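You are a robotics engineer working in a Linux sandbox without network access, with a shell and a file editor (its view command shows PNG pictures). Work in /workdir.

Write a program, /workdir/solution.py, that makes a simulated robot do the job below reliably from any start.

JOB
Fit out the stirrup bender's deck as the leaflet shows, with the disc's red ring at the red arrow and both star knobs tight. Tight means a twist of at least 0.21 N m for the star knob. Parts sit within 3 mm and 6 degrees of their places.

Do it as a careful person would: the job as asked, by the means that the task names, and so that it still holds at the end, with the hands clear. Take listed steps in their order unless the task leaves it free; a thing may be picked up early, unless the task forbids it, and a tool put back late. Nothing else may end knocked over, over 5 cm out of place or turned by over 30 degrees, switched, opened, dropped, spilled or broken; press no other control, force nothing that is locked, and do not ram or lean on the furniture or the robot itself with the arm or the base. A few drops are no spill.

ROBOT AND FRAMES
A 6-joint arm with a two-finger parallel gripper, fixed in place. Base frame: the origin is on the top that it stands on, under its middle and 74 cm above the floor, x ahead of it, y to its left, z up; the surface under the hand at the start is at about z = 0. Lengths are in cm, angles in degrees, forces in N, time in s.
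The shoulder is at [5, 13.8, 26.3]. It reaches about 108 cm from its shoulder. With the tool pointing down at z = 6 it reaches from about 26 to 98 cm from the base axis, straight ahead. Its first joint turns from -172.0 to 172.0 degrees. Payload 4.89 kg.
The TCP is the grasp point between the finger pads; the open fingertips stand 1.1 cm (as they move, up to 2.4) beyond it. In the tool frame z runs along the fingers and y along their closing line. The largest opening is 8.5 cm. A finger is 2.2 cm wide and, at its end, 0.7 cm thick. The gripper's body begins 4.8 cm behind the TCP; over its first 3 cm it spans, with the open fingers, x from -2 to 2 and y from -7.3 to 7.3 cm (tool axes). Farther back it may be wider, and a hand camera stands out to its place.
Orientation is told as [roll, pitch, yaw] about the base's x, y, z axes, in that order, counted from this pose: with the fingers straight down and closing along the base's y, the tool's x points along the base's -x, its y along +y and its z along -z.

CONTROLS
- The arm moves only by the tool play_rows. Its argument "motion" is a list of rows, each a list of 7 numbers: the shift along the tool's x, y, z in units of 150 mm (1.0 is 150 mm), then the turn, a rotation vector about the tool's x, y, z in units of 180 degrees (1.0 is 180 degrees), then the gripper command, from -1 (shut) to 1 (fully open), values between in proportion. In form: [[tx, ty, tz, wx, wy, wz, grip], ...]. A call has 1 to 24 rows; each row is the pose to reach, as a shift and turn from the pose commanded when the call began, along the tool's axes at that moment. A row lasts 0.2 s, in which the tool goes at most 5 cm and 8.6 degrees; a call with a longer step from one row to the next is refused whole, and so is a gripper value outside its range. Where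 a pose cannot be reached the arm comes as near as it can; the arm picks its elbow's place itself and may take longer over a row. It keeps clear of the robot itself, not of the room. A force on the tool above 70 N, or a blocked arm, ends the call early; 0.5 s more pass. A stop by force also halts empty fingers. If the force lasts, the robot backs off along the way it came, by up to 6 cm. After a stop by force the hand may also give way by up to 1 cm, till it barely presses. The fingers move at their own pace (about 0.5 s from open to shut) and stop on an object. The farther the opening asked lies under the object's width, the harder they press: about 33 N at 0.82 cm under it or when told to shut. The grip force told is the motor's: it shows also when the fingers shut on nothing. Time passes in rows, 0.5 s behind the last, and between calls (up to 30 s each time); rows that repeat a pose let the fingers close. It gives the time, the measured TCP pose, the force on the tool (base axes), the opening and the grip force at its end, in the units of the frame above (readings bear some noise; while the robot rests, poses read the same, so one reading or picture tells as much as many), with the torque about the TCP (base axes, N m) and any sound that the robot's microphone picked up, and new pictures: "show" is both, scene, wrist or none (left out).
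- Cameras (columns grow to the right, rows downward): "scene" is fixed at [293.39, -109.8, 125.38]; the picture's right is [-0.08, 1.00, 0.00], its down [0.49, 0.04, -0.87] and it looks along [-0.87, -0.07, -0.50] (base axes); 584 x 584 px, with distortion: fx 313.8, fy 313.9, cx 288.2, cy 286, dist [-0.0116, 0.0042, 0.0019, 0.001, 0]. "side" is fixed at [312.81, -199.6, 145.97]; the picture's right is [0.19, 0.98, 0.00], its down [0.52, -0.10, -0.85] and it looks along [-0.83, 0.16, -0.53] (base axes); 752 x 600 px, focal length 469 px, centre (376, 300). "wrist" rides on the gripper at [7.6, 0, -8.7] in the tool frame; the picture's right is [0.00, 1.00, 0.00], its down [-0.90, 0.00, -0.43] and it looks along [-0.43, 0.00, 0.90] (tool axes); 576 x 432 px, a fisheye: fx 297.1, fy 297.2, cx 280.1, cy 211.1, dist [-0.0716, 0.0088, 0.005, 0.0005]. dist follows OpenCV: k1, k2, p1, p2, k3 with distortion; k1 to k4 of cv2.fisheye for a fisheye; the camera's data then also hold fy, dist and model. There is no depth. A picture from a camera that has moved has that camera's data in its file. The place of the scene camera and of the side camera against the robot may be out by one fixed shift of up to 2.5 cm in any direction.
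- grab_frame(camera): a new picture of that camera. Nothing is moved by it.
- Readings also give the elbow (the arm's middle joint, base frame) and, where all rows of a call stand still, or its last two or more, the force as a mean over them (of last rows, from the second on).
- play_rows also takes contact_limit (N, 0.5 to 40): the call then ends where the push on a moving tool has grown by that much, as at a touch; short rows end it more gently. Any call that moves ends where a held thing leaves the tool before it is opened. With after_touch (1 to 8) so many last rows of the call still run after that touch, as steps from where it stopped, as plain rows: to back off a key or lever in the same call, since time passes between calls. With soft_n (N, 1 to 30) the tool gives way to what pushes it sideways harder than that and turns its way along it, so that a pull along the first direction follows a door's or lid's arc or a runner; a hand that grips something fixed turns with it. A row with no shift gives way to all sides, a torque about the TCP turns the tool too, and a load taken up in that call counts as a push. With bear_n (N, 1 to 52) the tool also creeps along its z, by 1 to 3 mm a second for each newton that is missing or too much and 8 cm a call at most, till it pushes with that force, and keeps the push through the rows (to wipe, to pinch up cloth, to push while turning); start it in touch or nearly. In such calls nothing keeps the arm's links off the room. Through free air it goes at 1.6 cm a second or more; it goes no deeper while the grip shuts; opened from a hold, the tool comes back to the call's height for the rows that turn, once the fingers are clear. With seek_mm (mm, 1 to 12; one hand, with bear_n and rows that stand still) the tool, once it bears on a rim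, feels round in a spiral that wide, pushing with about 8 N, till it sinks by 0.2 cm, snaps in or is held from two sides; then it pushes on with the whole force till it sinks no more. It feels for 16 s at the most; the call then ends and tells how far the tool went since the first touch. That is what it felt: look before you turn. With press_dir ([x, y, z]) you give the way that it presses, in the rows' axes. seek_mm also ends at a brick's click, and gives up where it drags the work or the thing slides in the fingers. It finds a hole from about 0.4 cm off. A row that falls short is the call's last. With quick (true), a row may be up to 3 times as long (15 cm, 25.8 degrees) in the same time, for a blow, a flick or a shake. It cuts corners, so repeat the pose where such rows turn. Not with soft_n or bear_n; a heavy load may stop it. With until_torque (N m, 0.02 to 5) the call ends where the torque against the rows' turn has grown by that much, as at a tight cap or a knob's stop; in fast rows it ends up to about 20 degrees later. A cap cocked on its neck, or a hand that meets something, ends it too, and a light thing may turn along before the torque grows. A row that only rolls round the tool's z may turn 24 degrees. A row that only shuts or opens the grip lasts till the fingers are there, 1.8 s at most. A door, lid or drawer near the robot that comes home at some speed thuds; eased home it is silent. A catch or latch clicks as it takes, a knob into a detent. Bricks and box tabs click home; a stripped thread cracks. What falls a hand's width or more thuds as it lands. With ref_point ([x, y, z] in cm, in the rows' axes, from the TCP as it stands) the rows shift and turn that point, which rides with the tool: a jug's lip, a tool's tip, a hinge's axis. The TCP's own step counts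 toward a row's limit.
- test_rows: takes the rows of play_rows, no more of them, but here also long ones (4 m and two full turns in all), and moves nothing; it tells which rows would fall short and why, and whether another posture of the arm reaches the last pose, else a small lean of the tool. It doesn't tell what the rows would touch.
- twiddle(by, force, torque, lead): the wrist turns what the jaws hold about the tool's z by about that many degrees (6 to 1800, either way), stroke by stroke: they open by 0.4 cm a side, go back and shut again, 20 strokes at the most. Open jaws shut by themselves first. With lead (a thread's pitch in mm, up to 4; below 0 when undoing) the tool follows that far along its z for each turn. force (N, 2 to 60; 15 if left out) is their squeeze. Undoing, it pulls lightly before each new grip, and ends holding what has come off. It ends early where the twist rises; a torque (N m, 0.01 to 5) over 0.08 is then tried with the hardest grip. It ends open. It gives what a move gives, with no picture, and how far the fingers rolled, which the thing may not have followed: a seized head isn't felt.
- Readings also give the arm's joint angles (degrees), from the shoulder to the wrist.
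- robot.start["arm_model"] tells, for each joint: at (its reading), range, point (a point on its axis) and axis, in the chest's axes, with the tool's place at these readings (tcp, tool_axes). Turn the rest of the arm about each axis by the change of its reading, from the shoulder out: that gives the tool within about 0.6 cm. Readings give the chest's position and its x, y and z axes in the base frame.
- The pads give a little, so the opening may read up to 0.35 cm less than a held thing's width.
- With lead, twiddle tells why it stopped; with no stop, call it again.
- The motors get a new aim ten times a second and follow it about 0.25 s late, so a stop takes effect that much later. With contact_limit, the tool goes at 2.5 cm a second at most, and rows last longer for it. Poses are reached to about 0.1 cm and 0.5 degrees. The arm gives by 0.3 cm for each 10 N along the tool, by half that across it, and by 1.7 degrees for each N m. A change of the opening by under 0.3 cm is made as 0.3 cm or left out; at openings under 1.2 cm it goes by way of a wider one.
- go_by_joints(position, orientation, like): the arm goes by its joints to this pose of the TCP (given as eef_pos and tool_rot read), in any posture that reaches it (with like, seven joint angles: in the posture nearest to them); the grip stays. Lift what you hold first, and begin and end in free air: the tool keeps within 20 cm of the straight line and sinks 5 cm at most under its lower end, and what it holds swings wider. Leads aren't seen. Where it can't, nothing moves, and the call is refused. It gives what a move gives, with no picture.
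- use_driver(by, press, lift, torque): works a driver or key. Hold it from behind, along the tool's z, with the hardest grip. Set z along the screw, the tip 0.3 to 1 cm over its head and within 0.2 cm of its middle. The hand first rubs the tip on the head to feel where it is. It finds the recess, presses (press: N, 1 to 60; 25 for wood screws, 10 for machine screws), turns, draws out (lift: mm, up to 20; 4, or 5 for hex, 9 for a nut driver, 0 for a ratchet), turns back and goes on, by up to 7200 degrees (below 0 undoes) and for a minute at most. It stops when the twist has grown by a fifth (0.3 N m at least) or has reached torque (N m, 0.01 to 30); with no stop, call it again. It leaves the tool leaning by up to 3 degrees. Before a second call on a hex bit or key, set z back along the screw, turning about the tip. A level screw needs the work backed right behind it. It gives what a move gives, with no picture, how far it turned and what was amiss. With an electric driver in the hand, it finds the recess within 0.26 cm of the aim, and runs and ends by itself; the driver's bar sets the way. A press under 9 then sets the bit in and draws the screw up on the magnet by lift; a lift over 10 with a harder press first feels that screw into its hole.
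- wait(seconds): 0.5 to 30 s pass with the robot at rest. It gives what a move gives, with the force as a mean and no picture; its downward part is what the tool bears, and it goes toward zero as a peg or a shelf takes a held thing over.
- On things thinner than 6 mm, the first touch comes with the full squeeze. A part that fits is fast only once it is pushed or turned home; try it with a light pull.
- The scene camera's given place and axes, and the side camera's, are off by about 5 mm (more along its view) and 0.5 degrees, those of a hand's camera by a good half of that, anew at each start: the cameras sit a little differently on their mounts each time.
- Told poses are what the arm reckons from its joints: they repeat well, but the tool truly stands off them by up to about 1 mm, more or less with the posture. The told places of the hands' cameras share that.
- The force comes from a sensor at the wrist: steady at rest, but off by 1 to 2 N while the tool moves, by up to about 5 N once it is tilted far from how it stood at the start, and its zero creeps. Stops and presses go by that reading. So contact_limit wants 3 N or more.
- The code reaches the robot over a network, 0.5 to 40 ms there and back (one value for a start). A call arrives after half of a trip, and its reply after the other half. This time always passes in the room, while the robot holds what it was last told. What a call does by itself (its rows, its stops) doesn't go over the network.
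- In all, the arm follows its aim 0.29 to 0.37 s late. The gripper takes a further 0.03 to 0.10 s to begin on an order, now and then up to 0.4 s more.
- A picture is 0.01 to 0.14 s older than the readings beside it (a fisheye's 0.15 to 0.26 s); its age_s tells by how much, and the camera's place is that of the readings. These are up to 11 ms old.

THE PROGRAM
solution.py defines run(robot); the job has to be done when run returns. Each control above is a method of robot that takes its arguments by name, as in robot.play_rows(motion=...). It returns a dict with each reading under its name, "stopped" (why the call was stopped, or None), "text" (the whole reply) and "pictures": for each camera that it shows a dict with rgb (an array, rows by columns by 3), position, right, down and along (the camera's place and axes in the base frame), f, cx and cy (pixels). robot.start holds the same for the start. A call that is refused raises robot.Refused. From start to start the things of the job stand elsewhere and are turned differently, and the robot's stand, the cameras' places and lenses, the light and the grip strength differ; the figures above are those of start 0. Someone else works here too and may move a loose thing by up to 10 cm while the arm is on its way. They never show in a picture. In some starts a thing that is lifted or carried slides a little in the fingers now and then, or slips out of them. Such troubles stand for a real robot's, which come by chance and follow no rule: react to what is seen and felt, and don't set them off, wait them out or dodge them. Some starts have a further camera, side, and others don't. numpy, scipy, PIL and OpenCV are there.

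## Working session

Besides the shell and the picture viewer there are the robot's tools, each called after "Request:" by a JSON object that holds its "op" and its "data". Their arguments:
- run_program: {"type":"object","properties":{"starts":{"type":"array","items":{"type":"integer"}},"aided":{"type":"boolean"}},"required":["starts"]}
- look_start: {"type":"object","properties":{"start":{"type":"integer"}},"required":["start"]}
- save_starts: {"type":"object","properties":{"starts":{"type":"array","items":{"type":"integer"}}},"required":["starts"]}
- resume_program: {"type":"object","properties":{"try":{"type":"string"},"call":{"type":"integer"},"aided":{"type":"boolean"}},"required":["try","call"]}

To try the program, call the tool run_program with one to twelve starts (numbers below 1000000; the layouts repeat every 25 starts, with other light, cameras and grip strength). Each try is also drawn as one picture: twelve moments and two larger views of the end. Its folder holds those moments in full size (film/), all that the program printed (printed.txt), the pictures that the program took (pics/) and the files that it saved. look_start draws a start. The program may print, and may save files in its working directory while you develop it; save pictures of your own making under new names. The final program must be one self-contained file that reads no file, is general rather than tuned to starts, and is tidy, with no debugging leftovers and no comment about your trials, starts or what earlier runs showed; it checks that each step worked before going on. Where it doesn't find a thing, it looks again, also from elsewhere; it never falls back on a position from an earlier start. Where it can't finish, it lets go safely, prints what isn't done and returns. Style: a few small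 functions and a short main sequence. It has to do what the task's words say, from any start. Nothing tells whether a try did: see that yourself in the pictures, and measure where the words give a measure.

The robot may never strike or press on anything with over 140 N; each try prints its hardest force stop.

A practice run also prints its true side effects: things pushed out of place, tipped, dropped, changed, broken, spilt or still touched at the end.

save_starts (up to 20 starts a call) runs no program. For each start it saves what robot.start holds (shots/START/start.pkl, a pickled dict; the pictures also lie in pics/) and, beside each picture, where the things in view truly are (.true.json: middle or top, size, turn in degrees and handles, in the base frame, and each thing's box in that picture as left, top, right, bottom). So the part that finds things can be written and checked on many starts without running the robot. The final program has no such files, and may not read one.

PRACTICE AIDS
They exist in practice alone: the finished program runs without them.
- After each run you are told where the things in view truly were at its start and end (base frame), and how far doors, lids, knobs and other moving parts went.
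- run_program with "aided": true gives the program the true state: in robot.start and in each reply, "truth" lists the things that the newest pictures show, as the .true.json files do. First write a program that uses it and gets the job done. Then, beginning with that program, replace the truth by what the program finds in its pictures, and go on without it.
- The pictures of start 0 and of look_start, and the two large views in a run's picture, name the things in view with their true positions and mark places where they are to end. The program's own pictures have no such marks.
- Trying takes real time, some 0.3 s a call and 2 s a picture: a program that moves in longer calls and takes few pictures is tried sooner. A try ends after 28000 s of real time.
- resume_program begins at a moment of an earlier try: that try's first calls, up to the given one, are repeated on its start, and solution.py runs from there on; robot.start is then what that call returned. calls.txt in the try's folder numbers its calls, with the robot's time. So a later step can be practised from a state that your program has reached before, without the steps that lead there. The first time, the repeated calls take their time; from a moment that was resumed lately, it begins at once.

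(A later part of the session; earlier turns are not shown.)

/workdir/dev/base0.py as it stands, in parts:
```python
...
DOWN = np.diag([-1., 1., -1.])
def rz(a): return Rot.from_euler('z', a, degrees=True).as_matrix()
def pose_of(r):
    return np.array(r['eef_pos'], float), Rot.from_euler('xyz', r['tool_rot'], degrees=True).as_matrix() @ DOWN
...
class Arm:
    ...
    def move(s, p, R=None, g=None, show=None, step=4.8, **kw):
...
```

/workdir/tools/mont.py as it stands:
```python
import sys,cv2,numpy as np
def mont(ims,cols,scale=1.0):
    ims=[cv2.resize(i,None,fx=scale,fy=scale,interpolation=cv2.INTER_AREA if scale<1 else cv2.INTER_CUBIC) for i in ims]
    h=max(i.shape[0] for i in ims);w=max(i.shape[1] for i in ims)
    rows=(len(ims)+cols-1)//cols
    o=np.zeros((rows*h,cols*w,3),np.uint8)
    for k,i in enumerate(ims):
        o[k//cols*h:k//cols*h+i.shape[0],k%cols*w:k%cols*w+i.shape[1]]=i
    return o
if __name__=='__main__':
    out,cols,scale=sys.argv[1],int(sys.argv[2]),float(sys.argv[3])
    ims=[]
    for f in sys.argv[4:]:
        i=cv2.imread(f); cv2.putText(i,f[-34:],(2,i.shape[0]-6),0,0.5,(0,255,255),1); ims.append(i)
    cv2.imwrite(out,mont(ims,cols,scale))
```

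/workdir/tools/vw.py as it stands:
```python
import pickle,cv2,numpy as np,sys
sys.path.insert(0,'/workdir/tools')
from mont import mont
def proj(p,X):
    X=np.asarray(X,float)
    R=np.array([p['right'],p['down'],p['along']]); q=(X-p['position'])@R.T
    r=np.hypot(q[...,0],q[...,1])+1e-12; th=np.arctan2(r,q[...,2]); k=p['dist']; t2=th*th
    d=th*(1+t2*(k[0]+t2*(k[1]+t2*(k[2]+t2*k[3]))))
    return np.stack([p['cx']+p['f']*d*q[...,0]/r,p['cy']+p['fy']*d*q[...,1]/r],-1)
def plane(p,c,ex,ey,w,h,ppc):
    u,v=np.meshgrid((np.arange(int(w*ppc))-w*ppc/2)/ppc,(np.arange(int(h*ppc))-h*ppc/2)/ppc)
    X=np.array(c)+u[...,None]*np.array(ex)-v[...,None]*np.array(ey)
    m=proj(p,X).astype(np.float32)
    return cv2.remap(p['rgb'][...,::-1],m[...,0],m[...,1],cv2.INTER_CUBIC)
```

View /workdir/tmp/a.png

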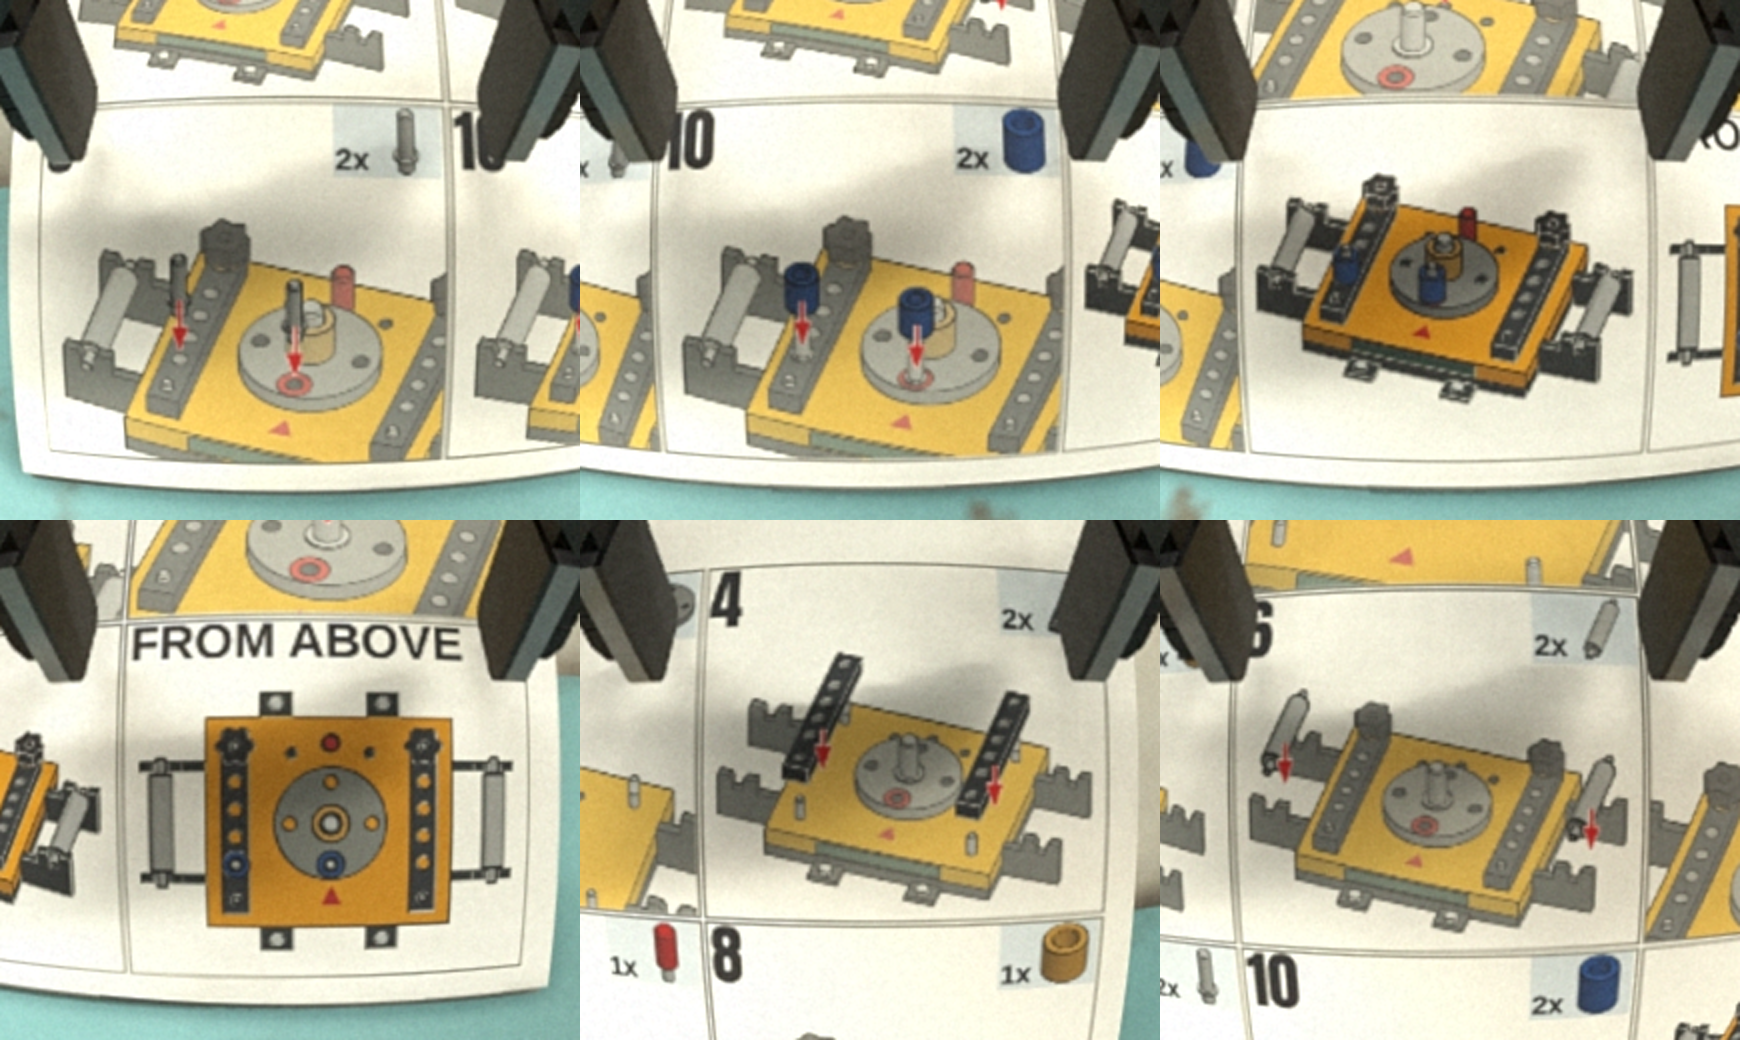

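View /workdir/tmp/b.png

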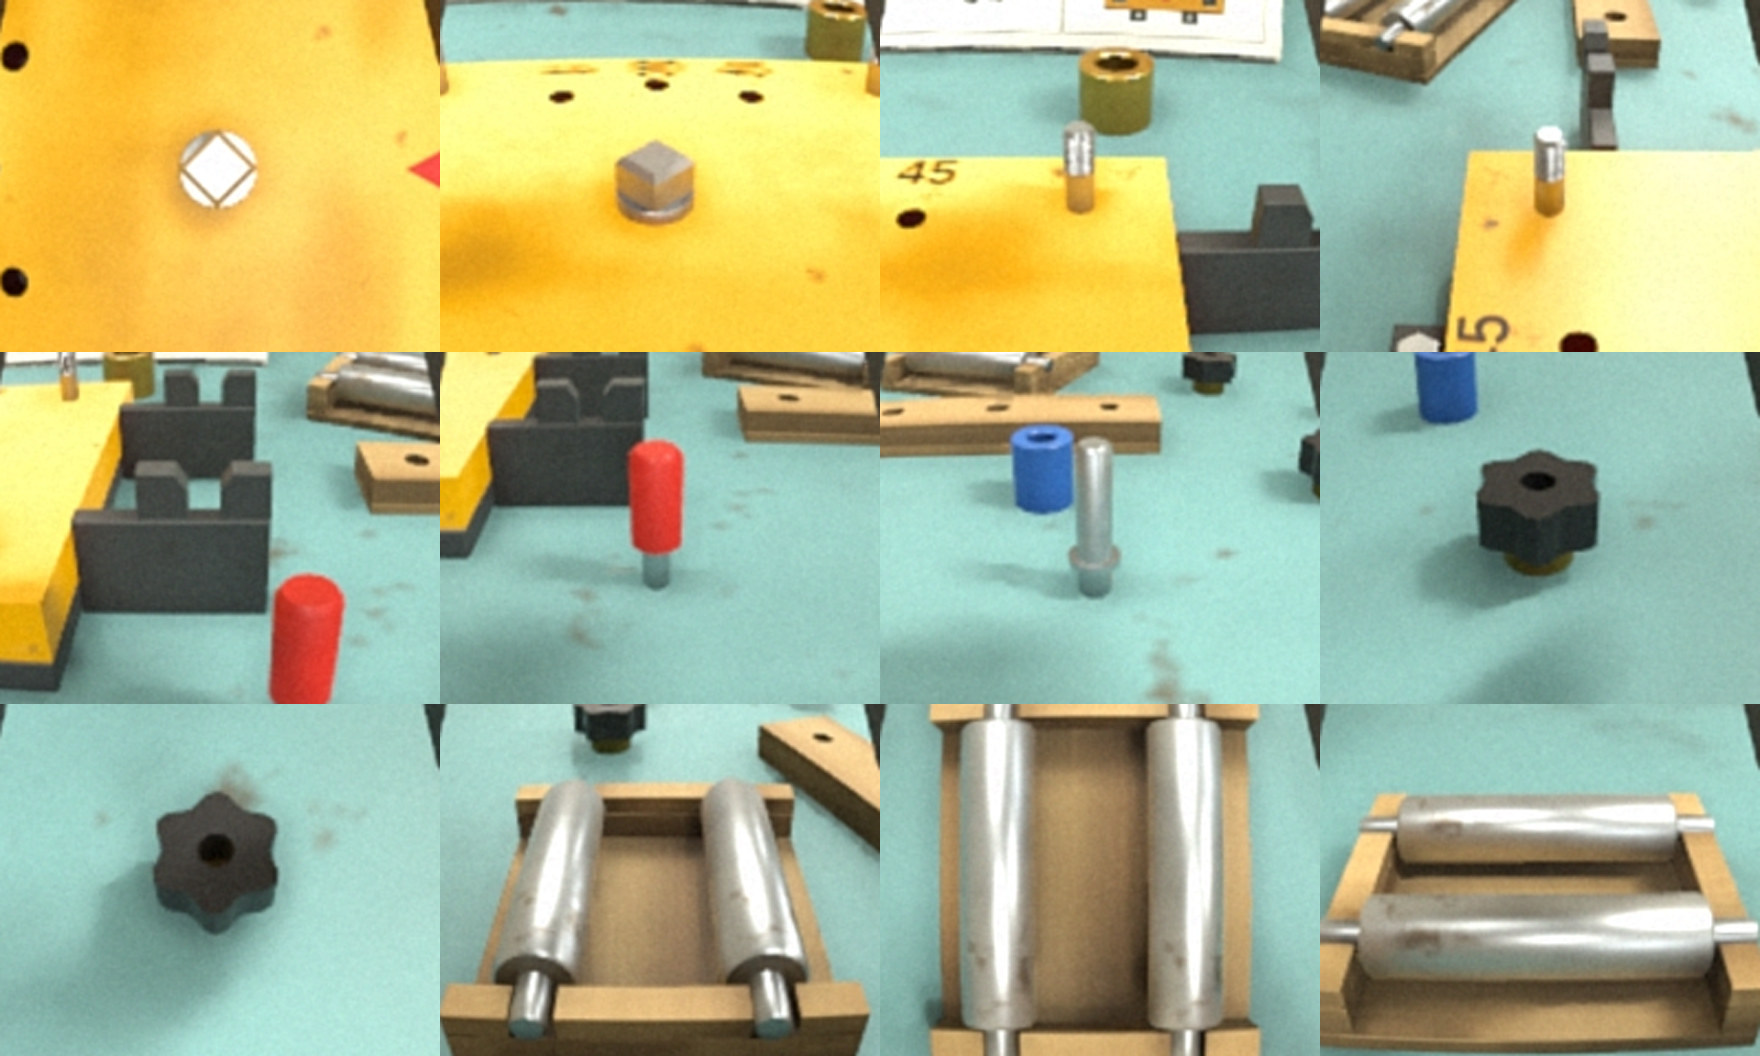

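```bash
cd /workdir; cat > tools/ba0.py <<'E'
import sys; sys.path.insert(0,'/workdir/tools'); sys.path.insert(0,'/workdir/dev')
from vw import *
from base0 import *
from scipy.optimize import least_squares
from scipy import ndimage as ndi
L=pickle.load(open('runs/005_start0/views.pkl','rb'))
P=[r['pictures']['wrist'] for r in L]
for r in L[7:20]:
    p,R=pose_of(r); w=r['pictures']['wrist']
    print(np.round(R.T@(w['position']-p),2),np.round(R.T@w['along'],4),np.round(R.T@w['right'],4))
def corr(p,x):
    R=np.array([p['right'],p['down'],p['along']]); q=dict(p)
    q['position']=p['position']+R.T@x[:3]; R2=(R.T@Rot.from_rotvec(x[3:6]).as_matrix()).T
    q['right'],q['down'],q['along']=R2
    if len(x)>6: q['f']=p['f']*(1+x[6]); q['fy']=p['fy']*(1+x[6])
    return q
cv2.imwrite('tmp/a.png',plane(P[7],[49,22.5,3.5],[1,0,0],[0,1,0],30,24,30))
def blob(p,X,rad,ch):
    im=plane(p,X,[1,0,0],[0,1,0],2*rad,2*rad,40).astype(float)[...,ch]
    bg=np.median(np.r_[im[0],im[-1],im[:,0],im[:,-1]]); m=im<(bg+im.min())/2
    l,n=ndi.label(m); k=np.argmax(ndi.sum(m,l,range(1,n+1)))+1
    v,u=ndi.center_of_mass(l==k); return proj(p,np.array(X)+[(u-rad*40)/40,-(v-rad*40)/40,0]),np.sqrt((l==k).sum()/np.pi)/20
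X0=np.array([[44.9,28.3,3.5],[48,29,3.5],[51.1,28.3,3.5],[48,16.4,3.5]])
x=np.r_[np.zeros(6),X0.ravel()]
for it in range(3):
    X=x[6:].reshape(-1,3)
    obs=[(i,j,*blob(corr(P[i],x[:6]),X[j],1.3 if j==3 else .8,1 if j==3 else 2)) for i in range(7,21) for j in range(4)]
    f=lambda x:np.concatenate([proj(corr(P[i],x[:6]),x[6:].reshape(-1,3)[j])-uv for i,j,uv,_ in obs])
    s=least_squares(f,x,loss='cauchy',f_scale=.5); x=s.x
    print(np.round(x[:3],3),np.round(np.degrees(x[3:6]),3),np.round(x[6:].reshape(-1,3),3),np.median(abs(s.fun)))
print(np.round(s.fun.reshape(-1,8),2)); print(np.round([o[3] for o in obs],2))
pickle.dump([corr(p,x[:6]) for p in P],open('tmp/P0.pkl','wb'))
E
python3 tools/ba0.py
```

```text
[ 7.56  0.08 -8.72] [-4.298e-01 -5.000e-04  9.029e-01] [1.e-04 1.e+00 6.e-04]
[ 7.58  0.1  -8.72] [-0.4295 -0.0016  0.9031] [-8.0e-04  1.0e+00  1.3e-03]
[ 7.58  0.08 -8.71] [-4.306e-01  6.000e-04  9.025e-01] [ 3.e-04  1.e+00 -5.e-04]
[ 7.55  0.09 -8.71] [-4.307e-01  3.000e-04  9.025e-01] [ 2.e-04  1.e+00 -3.e-04]
[ 7.55  0.09 -8.69] [-0.4302 -0.0011  0.9028] [-8.e-04  1.e+00  8.e-04]
[ 7.56  0.07 -8.73] [-4.293e-01  7.000e-04  9.032e-01] [ 4.e-04  1.e+00 -6.e-04]
[ 7.57  0.08 -8.72] [-4.306e-01  4.000e-04  9.026e-01] [-9.e-04  1.e+00 -9.e-04]
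[ 7.56  0.1  -8.69] [-4.309e-01  3.000e-04  9.025e-01] [-6.e-04  1.e+00 -7.e-04]
[ 7.59  0.08 -8.72] [-4.300e-01  1.000e-04  9.028e-01] [-5.000e-04  9.999e-01 -4.000e-04]
[ 7.56  0.08 -8.7 ] [-4.305e-01 -9.000e-04  9.026e-01] [-5.e-04  1.e+00  7.e-04]
[ 7.56  0.07 -8.7 ] [-4.311e-01  1.000e-04  9.024e-01] [5.e-04 1.e+00 2.e-04]
[ 7.58  0.1  -8.7 ] [-4.309e-01 -1.000e-04  9.023e-01] [-1.e-04  1.e+00  1.e-04]
[ 7.59  0.09 -8.72] [-4.306e-01 -1.000e-04  9.025e-01] [4.e-04 1.e+00 3.e-04]
[-0.176  0.103  0.178] [ 0.781  0.261 -0.064] [[45.577 28.026  3.031]
 [48.724 28.909  2.959]
 [51.807 28.053  3.017]
 [48.914 16.524  3.115]] 0.30396024526616827
[-0.2   -0.258  0.051] [0.051 0.221 0.236] [[45.922 28.086  3.01 ]
 [49.026 28.891  2.999]
 [52.13  28.067  3.004]
 [48.988 16.416  3.048]] 0.11579410789381939
[-0.209 -0.28   0.014] [0.005 0.243 0.171] [[45.913 28.093  3.006]
 [49.018 28.902  2.997]
 [52.128 28.08   3.002]
 [48.994 16.404  3.042]] 0.10896289729758735
[[-0.09  0.08 -0.23  0.06 -0.27 -0.02  0.13  0.01]
 [ 0.1   0.14  0.03  0.15  0.06  0.14 -0.06  0.12]
 [-0.06  0.06 -0.1   0.08 -0.11  0.08 -0.24  0.1 ]
 [ 0.    0.07  0.3  -0.11  0.16  0.14  0.16 -0.04]
 [-0.04  0.07 -0.04  0.15 -0.14  0.11 -0.02  0.11]
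 [ 0.11 -0.22  0.27 -0.24  0.26 -0.25  0.3  -0.43]
 [ 0.31 -0.2   0.41 -0.18  0.21 -0.15  0.42 -0.34]
 [ 0.04 -0.03 -0.09  0.06 -0.12 -0.04 -0.19 -0.05]
 [-0.1   0.27 -0.03  0.23 -0.1   0.25  0.14  0.15]
 [ 0.13 -0.08  0.22 -0.02  0.2  -0.03  0.11 -0.1 ]
 [-0.08 -0.16 -0.03 -0.13 -0.08 -0.08 -0.08 -0.02]
 [-0.3  -0.06 -0.35 -0.21 -0.29 -0.21 -0.26 -0.12]
 [-0.13  0.18 -0.03  0.19 -0.07  0.2  -0.11  0.17]
 [ 0.   -0.09  0.03 -0.   -0.04 -0.08  0.06  0.09]]
[0.77 0.78 0.77 1.21 0.77 0.77 0.74 1.2  0.76 0.76 0.73 1.2  0.75 0.75
 0.73 1.21 0.69 0.71 0.71 1.19 0.78 0.78 0.75 1.19 0.73 0.75 0.73 1.19
 0.78 0.79 0.78 1.19 0.76 0.78 0.76 1.19 0.76 0.77 0.75 1.18 0.8  0.81
 0.8  1.15 0.77 0.78 0.77 1.19 0.74 0.73 0.73 1.2  0.8  0.82 0.8  1.22]
```

View /workdir/tmp/a.png

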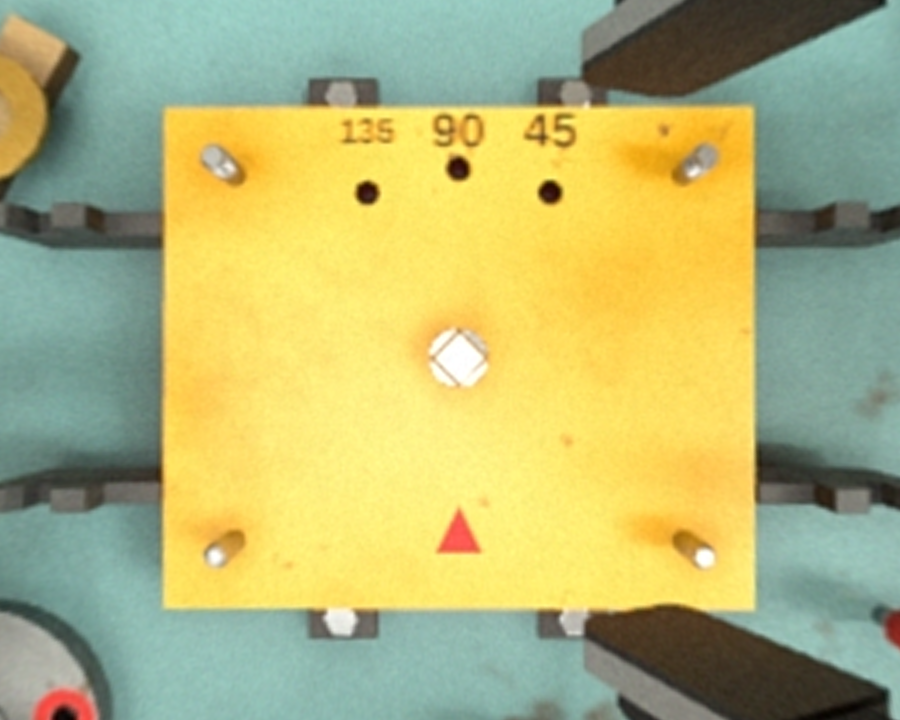

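```bash
cd /workdir; cat >> tools/vw.py <<'E'
def grid(p,c,ex,ey,w,h,ppc,o=(0,0),step=.5):
    im=plane(p,c,ex,ey,w,h,ppc); ov=im.copy()
    for a in np.arange(np.ceil((o[0]-w/2)/step)*step,o[0]+w/2,step):
        u=int(round((a-o[0]+w/2)*ppc)); cv2.line(ov,(u,0),(u,9999),(255,0,255) if a%1 else (255,0,0),1)
        if a%1==0: cv2.putText(im,'%d'%a,(u+2,12),0,.45,(0,0,255),1);cv2.putText(ov,'%d'%a,(u+2,12),0,.45,(0,0,255),1)
    for a in np.arange(np.ceil((o[1]-h/2)/step)*step,o[1]+h/2,step):
        v=int(round((o[1]-a+h/2)*ppc)); cv2.line(ov,(0,v),(9999,v),(255,0,255) if a%1 else (255,0,0),1)
        if a%1==0: cv2.putText(im,'%d'%a,(2,v-2),0,.45,(0,0,255),1);cv2.putText(ov,'%d'%a,(2,v-2),0,.45,(0,0,255),1)
    return cv2.addWeighted(im,.65,ov,.35,0)
E
python3 - <<'E'
import sys; sys.path.insert(0,'tools'); sys.path.insert(0,'dev')
from vw import *
from base0 import rz
P=pickle.load(open('tmp/P0.pkl','rb'))
X,Y,Z=np.eye(3); D=np.array([49,22.5,0])
ims=[grid(P[20],D+[0,0,4.4],X,Y,4,4,110),
grid(P[21],D+[0,0,4],X,Z,4,4,110,(0,4)),
grid(P[22],D+[7.6,6.2,4.5],X,Z,4,4,110,(7.6,4.5)),
grid(P[23],D+[7.6,6.2,4.5],-Y,Z,4,4,110,(-6.2,4.5)),
grid(P[11],D+[7.6,-6.2,4.5],X,Z,4,4,110,(7.6,4.5)),
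grid(P[24],D+[13,-4.9,3],X,Z,4,4,110,(13,3)),
grid(P[25],[64.9,12.8,2.2],X,Z,5.5,5.5,80,(0,2.2)),
grid(P[26],[80.5,13.6,2.2],X,Z,5.5,5.5,80,(0,2.2)),
grid(P[27],[89.9,20.1,1.1],rz(-45)@X,Z,4,4,110,(0,1.1)),
grid(P[28],[89.9,20.1,2.2],X,Y,4,4,110),
grid(P[33],[31.8,31.3,1.6],X,Y,5.5,5.5,80),
grid(P[22],[57.7,38.4,2.6],X,Y,4,4,110),
]
cv2.imwrite('tmp/a.png',mont(ims,4))
ims=[grid(P[7],D+[3,0,3],X,Y,25,19,35,(3,0),1),grid(P[30],[74,35.9,1.8],rz(-23)@X,rz(-23)@Y,12.5,9.5,70),
grid(P[35],[31.4,8.9,1.4],X,Y,12.5,9.5,70),np.vstack([grid(P[36],[18,22.6,1.6],rz(93)@X,rz(93)@Y,16,4,54),np.hstack([grid(P[34],[31.4,8.9,2.5],rz(-25)@X,Z,10,8,54,(0,2.5)),grid(P[26],[78.5,19.4,1.3],X,Z,3,4,108,(0,1.3))])])]
cv2.imwrite('tmp/b.png',mont(ims,2))
E
```

```text
(no output)
```

View /workdir/tmp/a.png

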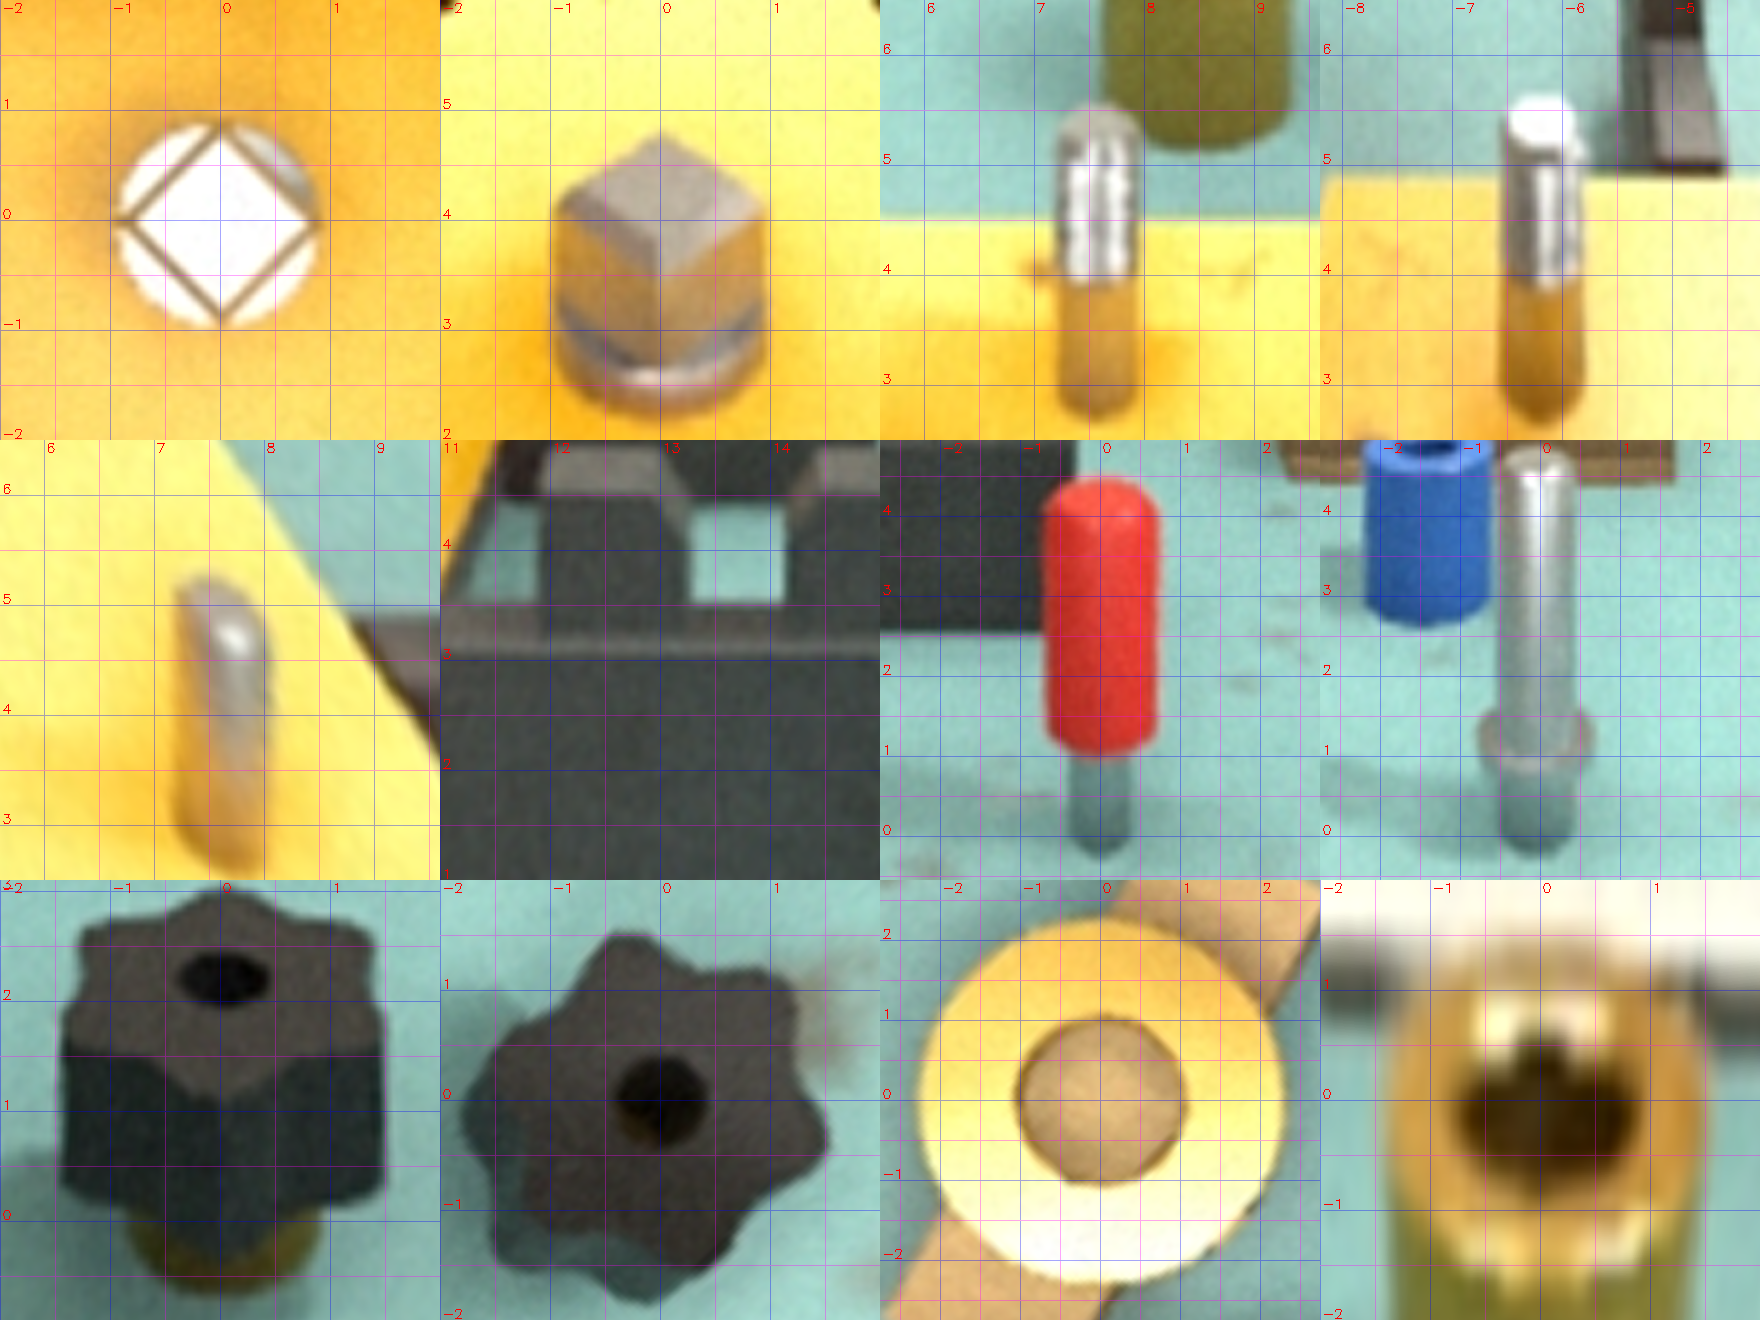

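View /workdir/tmp/b.png

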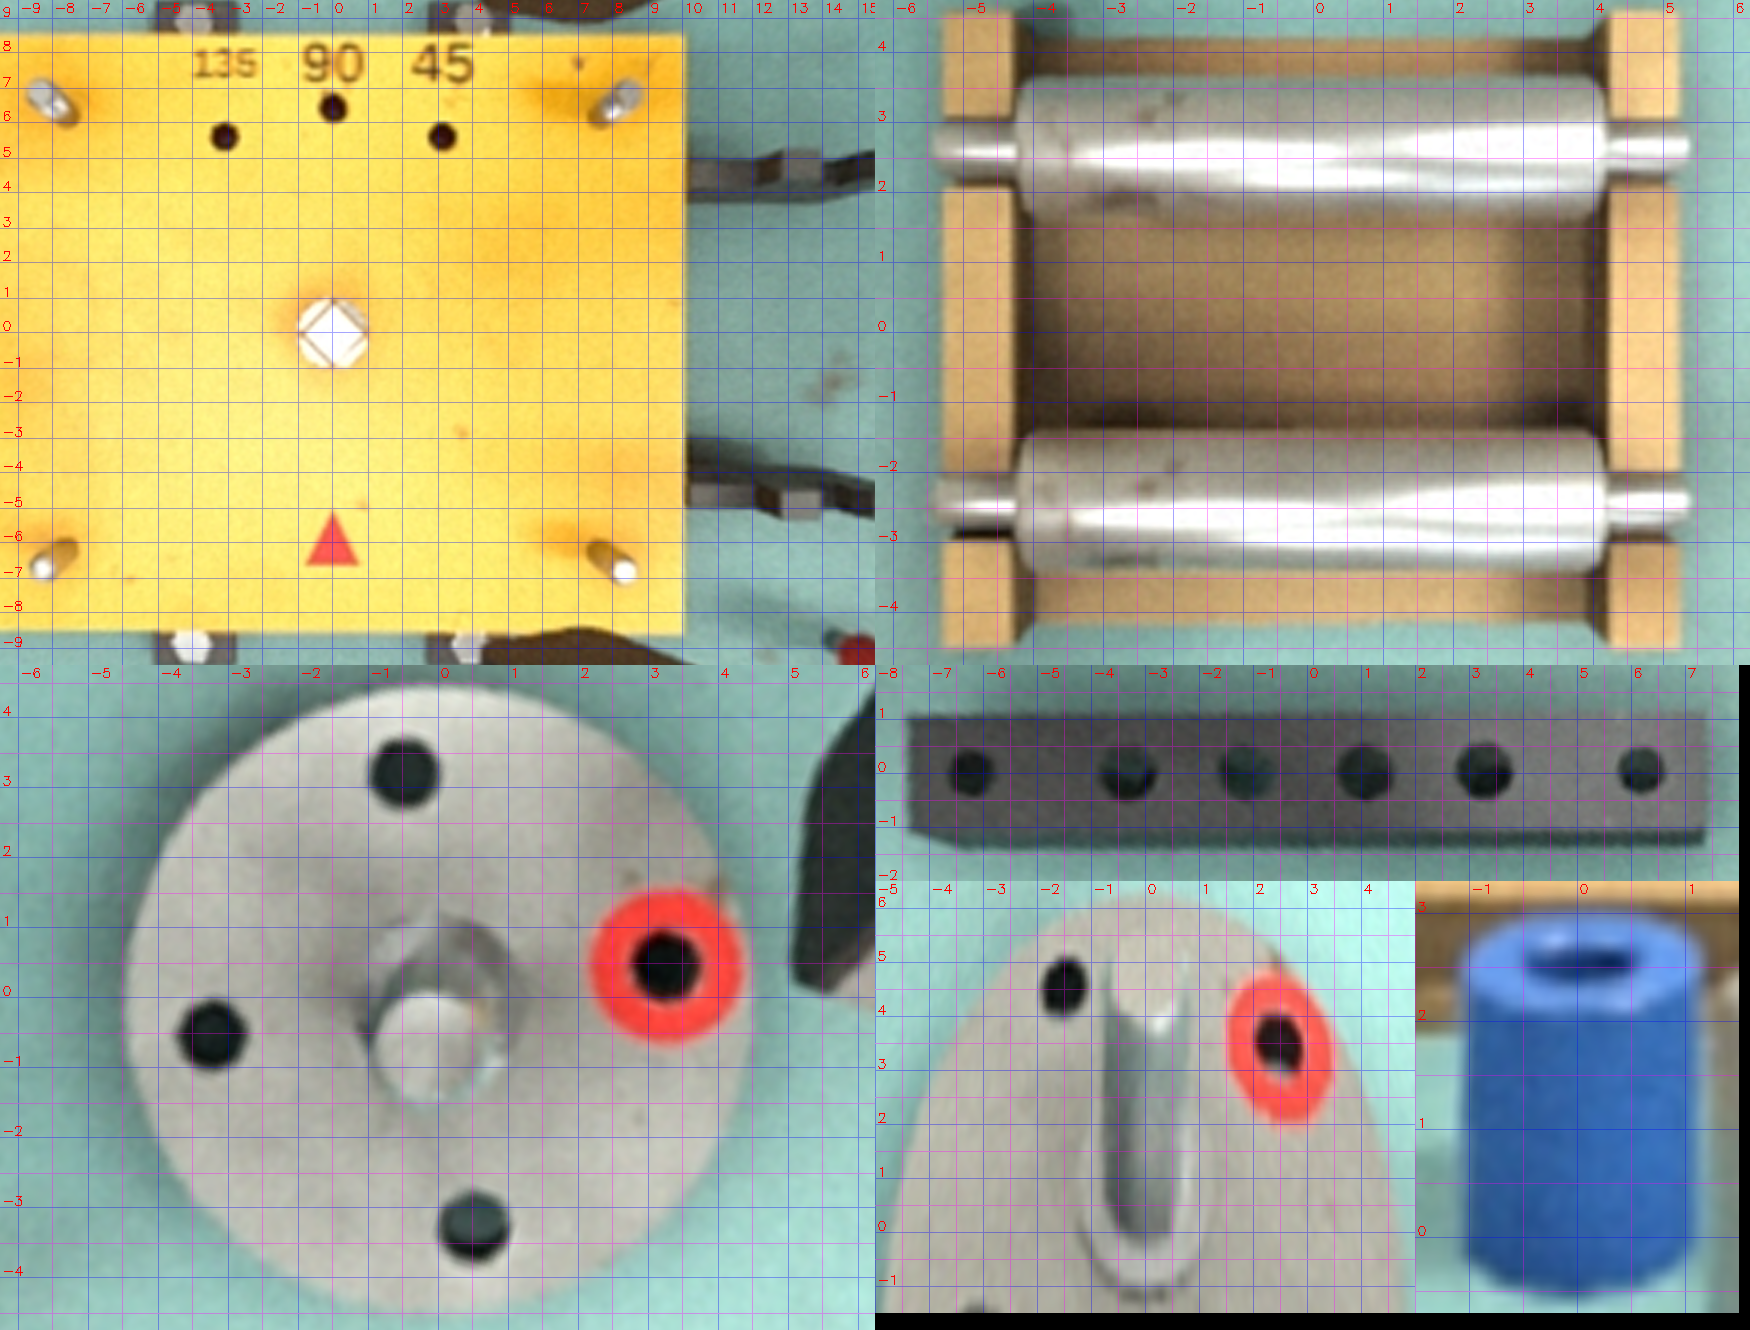

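```bash
cd /workdir
cat dev/base0.py > solution.py; cat >> solution.py <<'E'
import time
def run(robot):
    a = Arm(robot)
    a.move([15, 30, 22], rz(45) @ DOWN, show='wrist')
    a.move([5, 28, 18], rz(-90) @ DOWN, show='both')
    print(a.r['text'])
    def row(p, R):
        return [*map(float, a.R.T @ (np.array(p) - a.p) / 15), *map(float, Rot.from_matrix(a.R.T @ R).as_rotvec(degrees=True) / 180), 1.]
    for x, y in ((6, 24), (6, 20), (6, 18), (6, 15), (4, 14), (-1, 15)):
        for tilt in (0, 15, 30, 45):
            R = Rot.from_euler('y', -tilt, degrees=True).as_matrix() @ DOWN
            t = time.time()
            r = robot.test_rows(motion=[row([x, 28, 15], R), row([x, y, 15], R), row([x, y, 2], R)])
            print(x, y, tilt, round(time.time() - t, 2), r if tilt == 0 and y > 19 else r['text'])
    for g in (1, .5, 0, -.25, -.5, -.75, -1):
        r = robot.play_rows(motion=[[0, 0, 0, 0, 0, 0, g]] * 3, show='wrist'); print(g, r['finger_gap'], r['gripper_force'], r['t'])
    print({k: v for k, v in r.items() if k not in ('pictures', 'text')})
E
```

```text
(no output)
```

Request:
{"op": "run_program", "data": {"starts": [17], "aided": true}}

```text
start 17: the program ran to its end; ended at 14 s after 33 calls; force stops 0; side effects: none; picture: runs/006_start17/film.png
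truly, at the start (base frame, cm): thrust washer middle [17.6, 38.1, 1.4], turned 2.0 degrees; bending disc middle [34.1, 1.2, 2.5], turned -158.0 degrees; centre sleeve middle [26.1, 39.6, 1.3], turned -99.0 degrees; small pin bar middle [3.8, 14.5, 0.8], turned -99.0 degrees; collar pin middle [74.1, 34.4, 2.4], turned -48.0 degrees; pin roller middle [66.8, 5.2, 1.3], turned 110.0 degrees; feed roller middle [60.7, 34.2, 1.8], turned 74.0 degrees; small pin bar middle [2.9, 41.9, 0.8], turned 102.0 degrees; collar pin middle [40.9, 12.5, 2.4], turned 80.0 degrees; feed roller middle [62.1, 39.0, 1.8], turned 74.0 degrees; star knob middle [86.8, 23.5, 1.1], turned 137.0 degrees; bending deck leaflet middle [39.3, 54.0, 13.3], turned 1.0 degrees; washer rest middle [17.6, 38.1, 0.6], turned 2.0 degrees
truly, at the end (base frame, cm): thrust washer middle [17.6, 38.1, 1.4], turned 2.0 degrees; bending disc middle [34.1, 1.2, 2.5], turned -158.0 degrees; centre sleeve middle [26.1, 39.6, 1.3], turned -99.0 degrees; angle stop peg middle [72.4, 10.9, 2.2], turned 151.0 degrees; small pin bar middle [3.8, 14.5, 0.8], turned -99.0 degrees; pin roller middle [66.8, 5.2, 1.3], turned 110.0 degrees; small pin bar middle [2.9, 41.9, 0.8], turned 102.0 degrees; collar pin middle [40.9, 12.5, 2.4], turned 80.0 degrees; pin roller middle [61.3, 17.6, 1.3], turned -14.0 degrees; star knob middle [82.2, 10.9, 1.1], turned 137.0 degrees; washer rest middle [17.6, 38.1, 0.6], turned 2.0 degrees; bending deck leaflet middle [39.3, 54.0, 13.3], turned 1.0 degrees
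1, 2 (row 1: the arm would meet the robot's body; short by 6.7 cm and 94.0 degrees; another posture of the arm reaches the last pose)
-1 15 45 0.25 would fall short: row 1, 2, 3 (row 1: the arm would meet the robot's body; short by 6.7 cm and 98.0 degrees; another posture of the arm reaches the last pose)
1 8.52 0.0 4.9
0.5 6.4 0.0 6.4
0 4.2 0.1 7.9
-0.25 3.2 0.1 9.3
-0.5 2.12 0.1 10.8
-0.75 1.0 0.1 12.3
-1 0.0 30.0 13.8
{'stopped': None, 't': 13.8, 'eef_pos': [16.32, 32.48, 22.67], 'tool_rot': [-0.2, 0.1, 36.8], 'force': [0.5, -0.5, 0.8], 'mean force': [0.45, -0.33, 0.63], 'ft_torque': [0.07, 0.07, 0.0], 'finger_gap': 0.0, 'gripper_force': 30.0, 'joint angles': [49.3, -16.7, 0.0, 137.6, 120.8, 90.2, 12.5], 'elbow': [-2.49, -8.79, 67.02], "joints allow a turn about the tool's z of": [160.0, -180.0], 'chest position': [-0.0, -0.0, 26.3], 'chest axes': [[1.0, 0.0, 0.0], [0.0, 1.0, 0.0], [0.0, 0.0, 1.0]], 'truth': [{'name': 'thrust washer', 'centre': [17.6, 38.1, 1.4], 'size': [4.6, 4.6, 0.4], 'yaw': 2.0, 'tilt': 0, 'foot_top_z': [1.2, 1.6]}, {'name': 'bending disc', 'centre': [34.1, 1.2, 2.5], 'size': [9.0, 9.0, 5.0], 'yaw': -158.0, 'tilt': 0, 'foot_top_z': [0.0, 5.0]}, {'name': 'centre sleeve', 'centre': [26.1, 39.6, 1.3], 'size': [3.0, 3.0, 2.6], 'yaw': -99.0, 'tilt': 0, 'foot_top_z': [0.0, 2.6]}, {'name': 'angle stop peg', 'centre': [72.4, 10.9, 2.2], 'size': [1.4, 1.4, 4.3], 'yaw': 151.0, 'tilt': 0, 'foot_top_z': [0.0, 4.3]}, {'name': 'small pin bar', 'centre': [3.8, 14.5, 0.8], 'size': [2.2, 14.8, 1.6], 'yaw': -99.0, 'tilt': 0, 'foot_top_z': [0.0, 1.6]}, {'name': 'pin roller', 'centre': [66.8, 5.2, 1.3], 'size': [2.2, 2.2, 2.6], 'yaw': 110.0, 'tilt': 0, 'foot_top_z': [0.0, 2.6]}, {'name': 'small pin bar', 'centre': [2.9, 41.9, 0.8], 'size': [2.2, 14.8, 1.6], 'yaw': 102.0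, 'tilt': 0, 'foot_top_z': [0.0, 1.6]}, {'name': 'collar pin', 'centre': [40.9, 12.5, 2.4], 'size': [1.5, 1.5, 4.7], 'yaw': 80.0, 'tilt': 0, 'foot_top_z': [0.0, 4.7]}, {'name': 'pin roller', 'centre': [61.3, 17.6, 1.3], 'size': [2.2, 2.2, 2.6], 'yaw': -14.0, 'tilt': 0, 'foot_top_z': [0.0, 2.6]}, {'name': 'star knob', 'centre': [82.2, 10.9, 1.1], 'size': [3.2, 3.2, 2.2], 'yaw': 137.0, 'tilt': 0, 'foot_top_z': [0.0, 2.2]}, {'name': 'washer rest', 'centre': [17.6, 38.1, 0.6], 'size': [2.4, 7.6, 1.2], 'yaw': 2.0, 'tilt': 0, 'foot_top_z': [0.0, 1.2]}, {'name': 'bending deck leaflet', 'centre': [39.3, 54.0, 13.3], 'size': [42.0, 19.3, 26.5], 'yaw': 1.0, 'tilt': 0, 'foot_top_z': [0.0, 26.5]}]}
```

```bash
cd /workdir; head -16 runs/006_start17/printed.txt | cut -c1-400; python3 tools/mont.py tmp/m.png 3 0.9 $(ls runs/006_start17/pics/*wrist.png | sed -n '1p;2p;5p;6p;8p;10p')
```

```text
t: 2.8
eef_pos: [16.32, 32.48, 22.67]
tool_rot: [-0.2, 0.1, 36.8]
force: [0.3, -0.3, 0.5]
ft_torque: [0.05, 0.05, 0.0]
finger_gap: 8.52
gripper_force: 0.2
joint angles: [49.3, -16.7, 0.0, 137.6, 120.8, 90.2, 12.6]
elbow: [-2.49, -8.79, 67.02]
out of reach, approached as far as the arm can: row 1 (row 1: the arm would meet the robot's body; short by 0.4 cm and 5.0 degrees)
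joints allow a turn about the tool's z of: [160.0, -180.0]
chest position: [-0.0, -0.0, 26.3]
chest axes: [[1.0, 0.0, 0.0], [0.0, 1.0, 0.0], [0.0, 0.0, 1.0]]
6 24 0 0.09 {'stopped': None, 'text': 'every row is in reach', 'every row is in reach': '', 'truth': [{'name': 'thrust washer', 'centre': [17.6, 38.1, 1.4], 'size': [4.6, 4.6, 0.4], 'yaw': 2.0, 'tilt': 0, 'foot_top_z': [1.2, 1.6]}, {'name': 'bending disc', 'centre': [34.1, 1.2, 2.5], 'size': [9.0, 9.0, 5.0], 'yaw': -158.0, 'tilt': 0, 'foot_top_z': [0.0, 5.0]}, {'name': 'centre sleeve', 'centre': [
6 24 15 0.18 would fall short: row 1 (row 1: the arm would meet the robot's body; short by 3.2 cm and 91.0 degrees; another posture of the arm reaches the last pose)
6 24 30 0.19 would fall short: row 1, 2, 3 (row 1: the arm would meet the robot's body; short by 3.2 cm and 94.0 degrees; another posture of the arm reaches the last pose)
```

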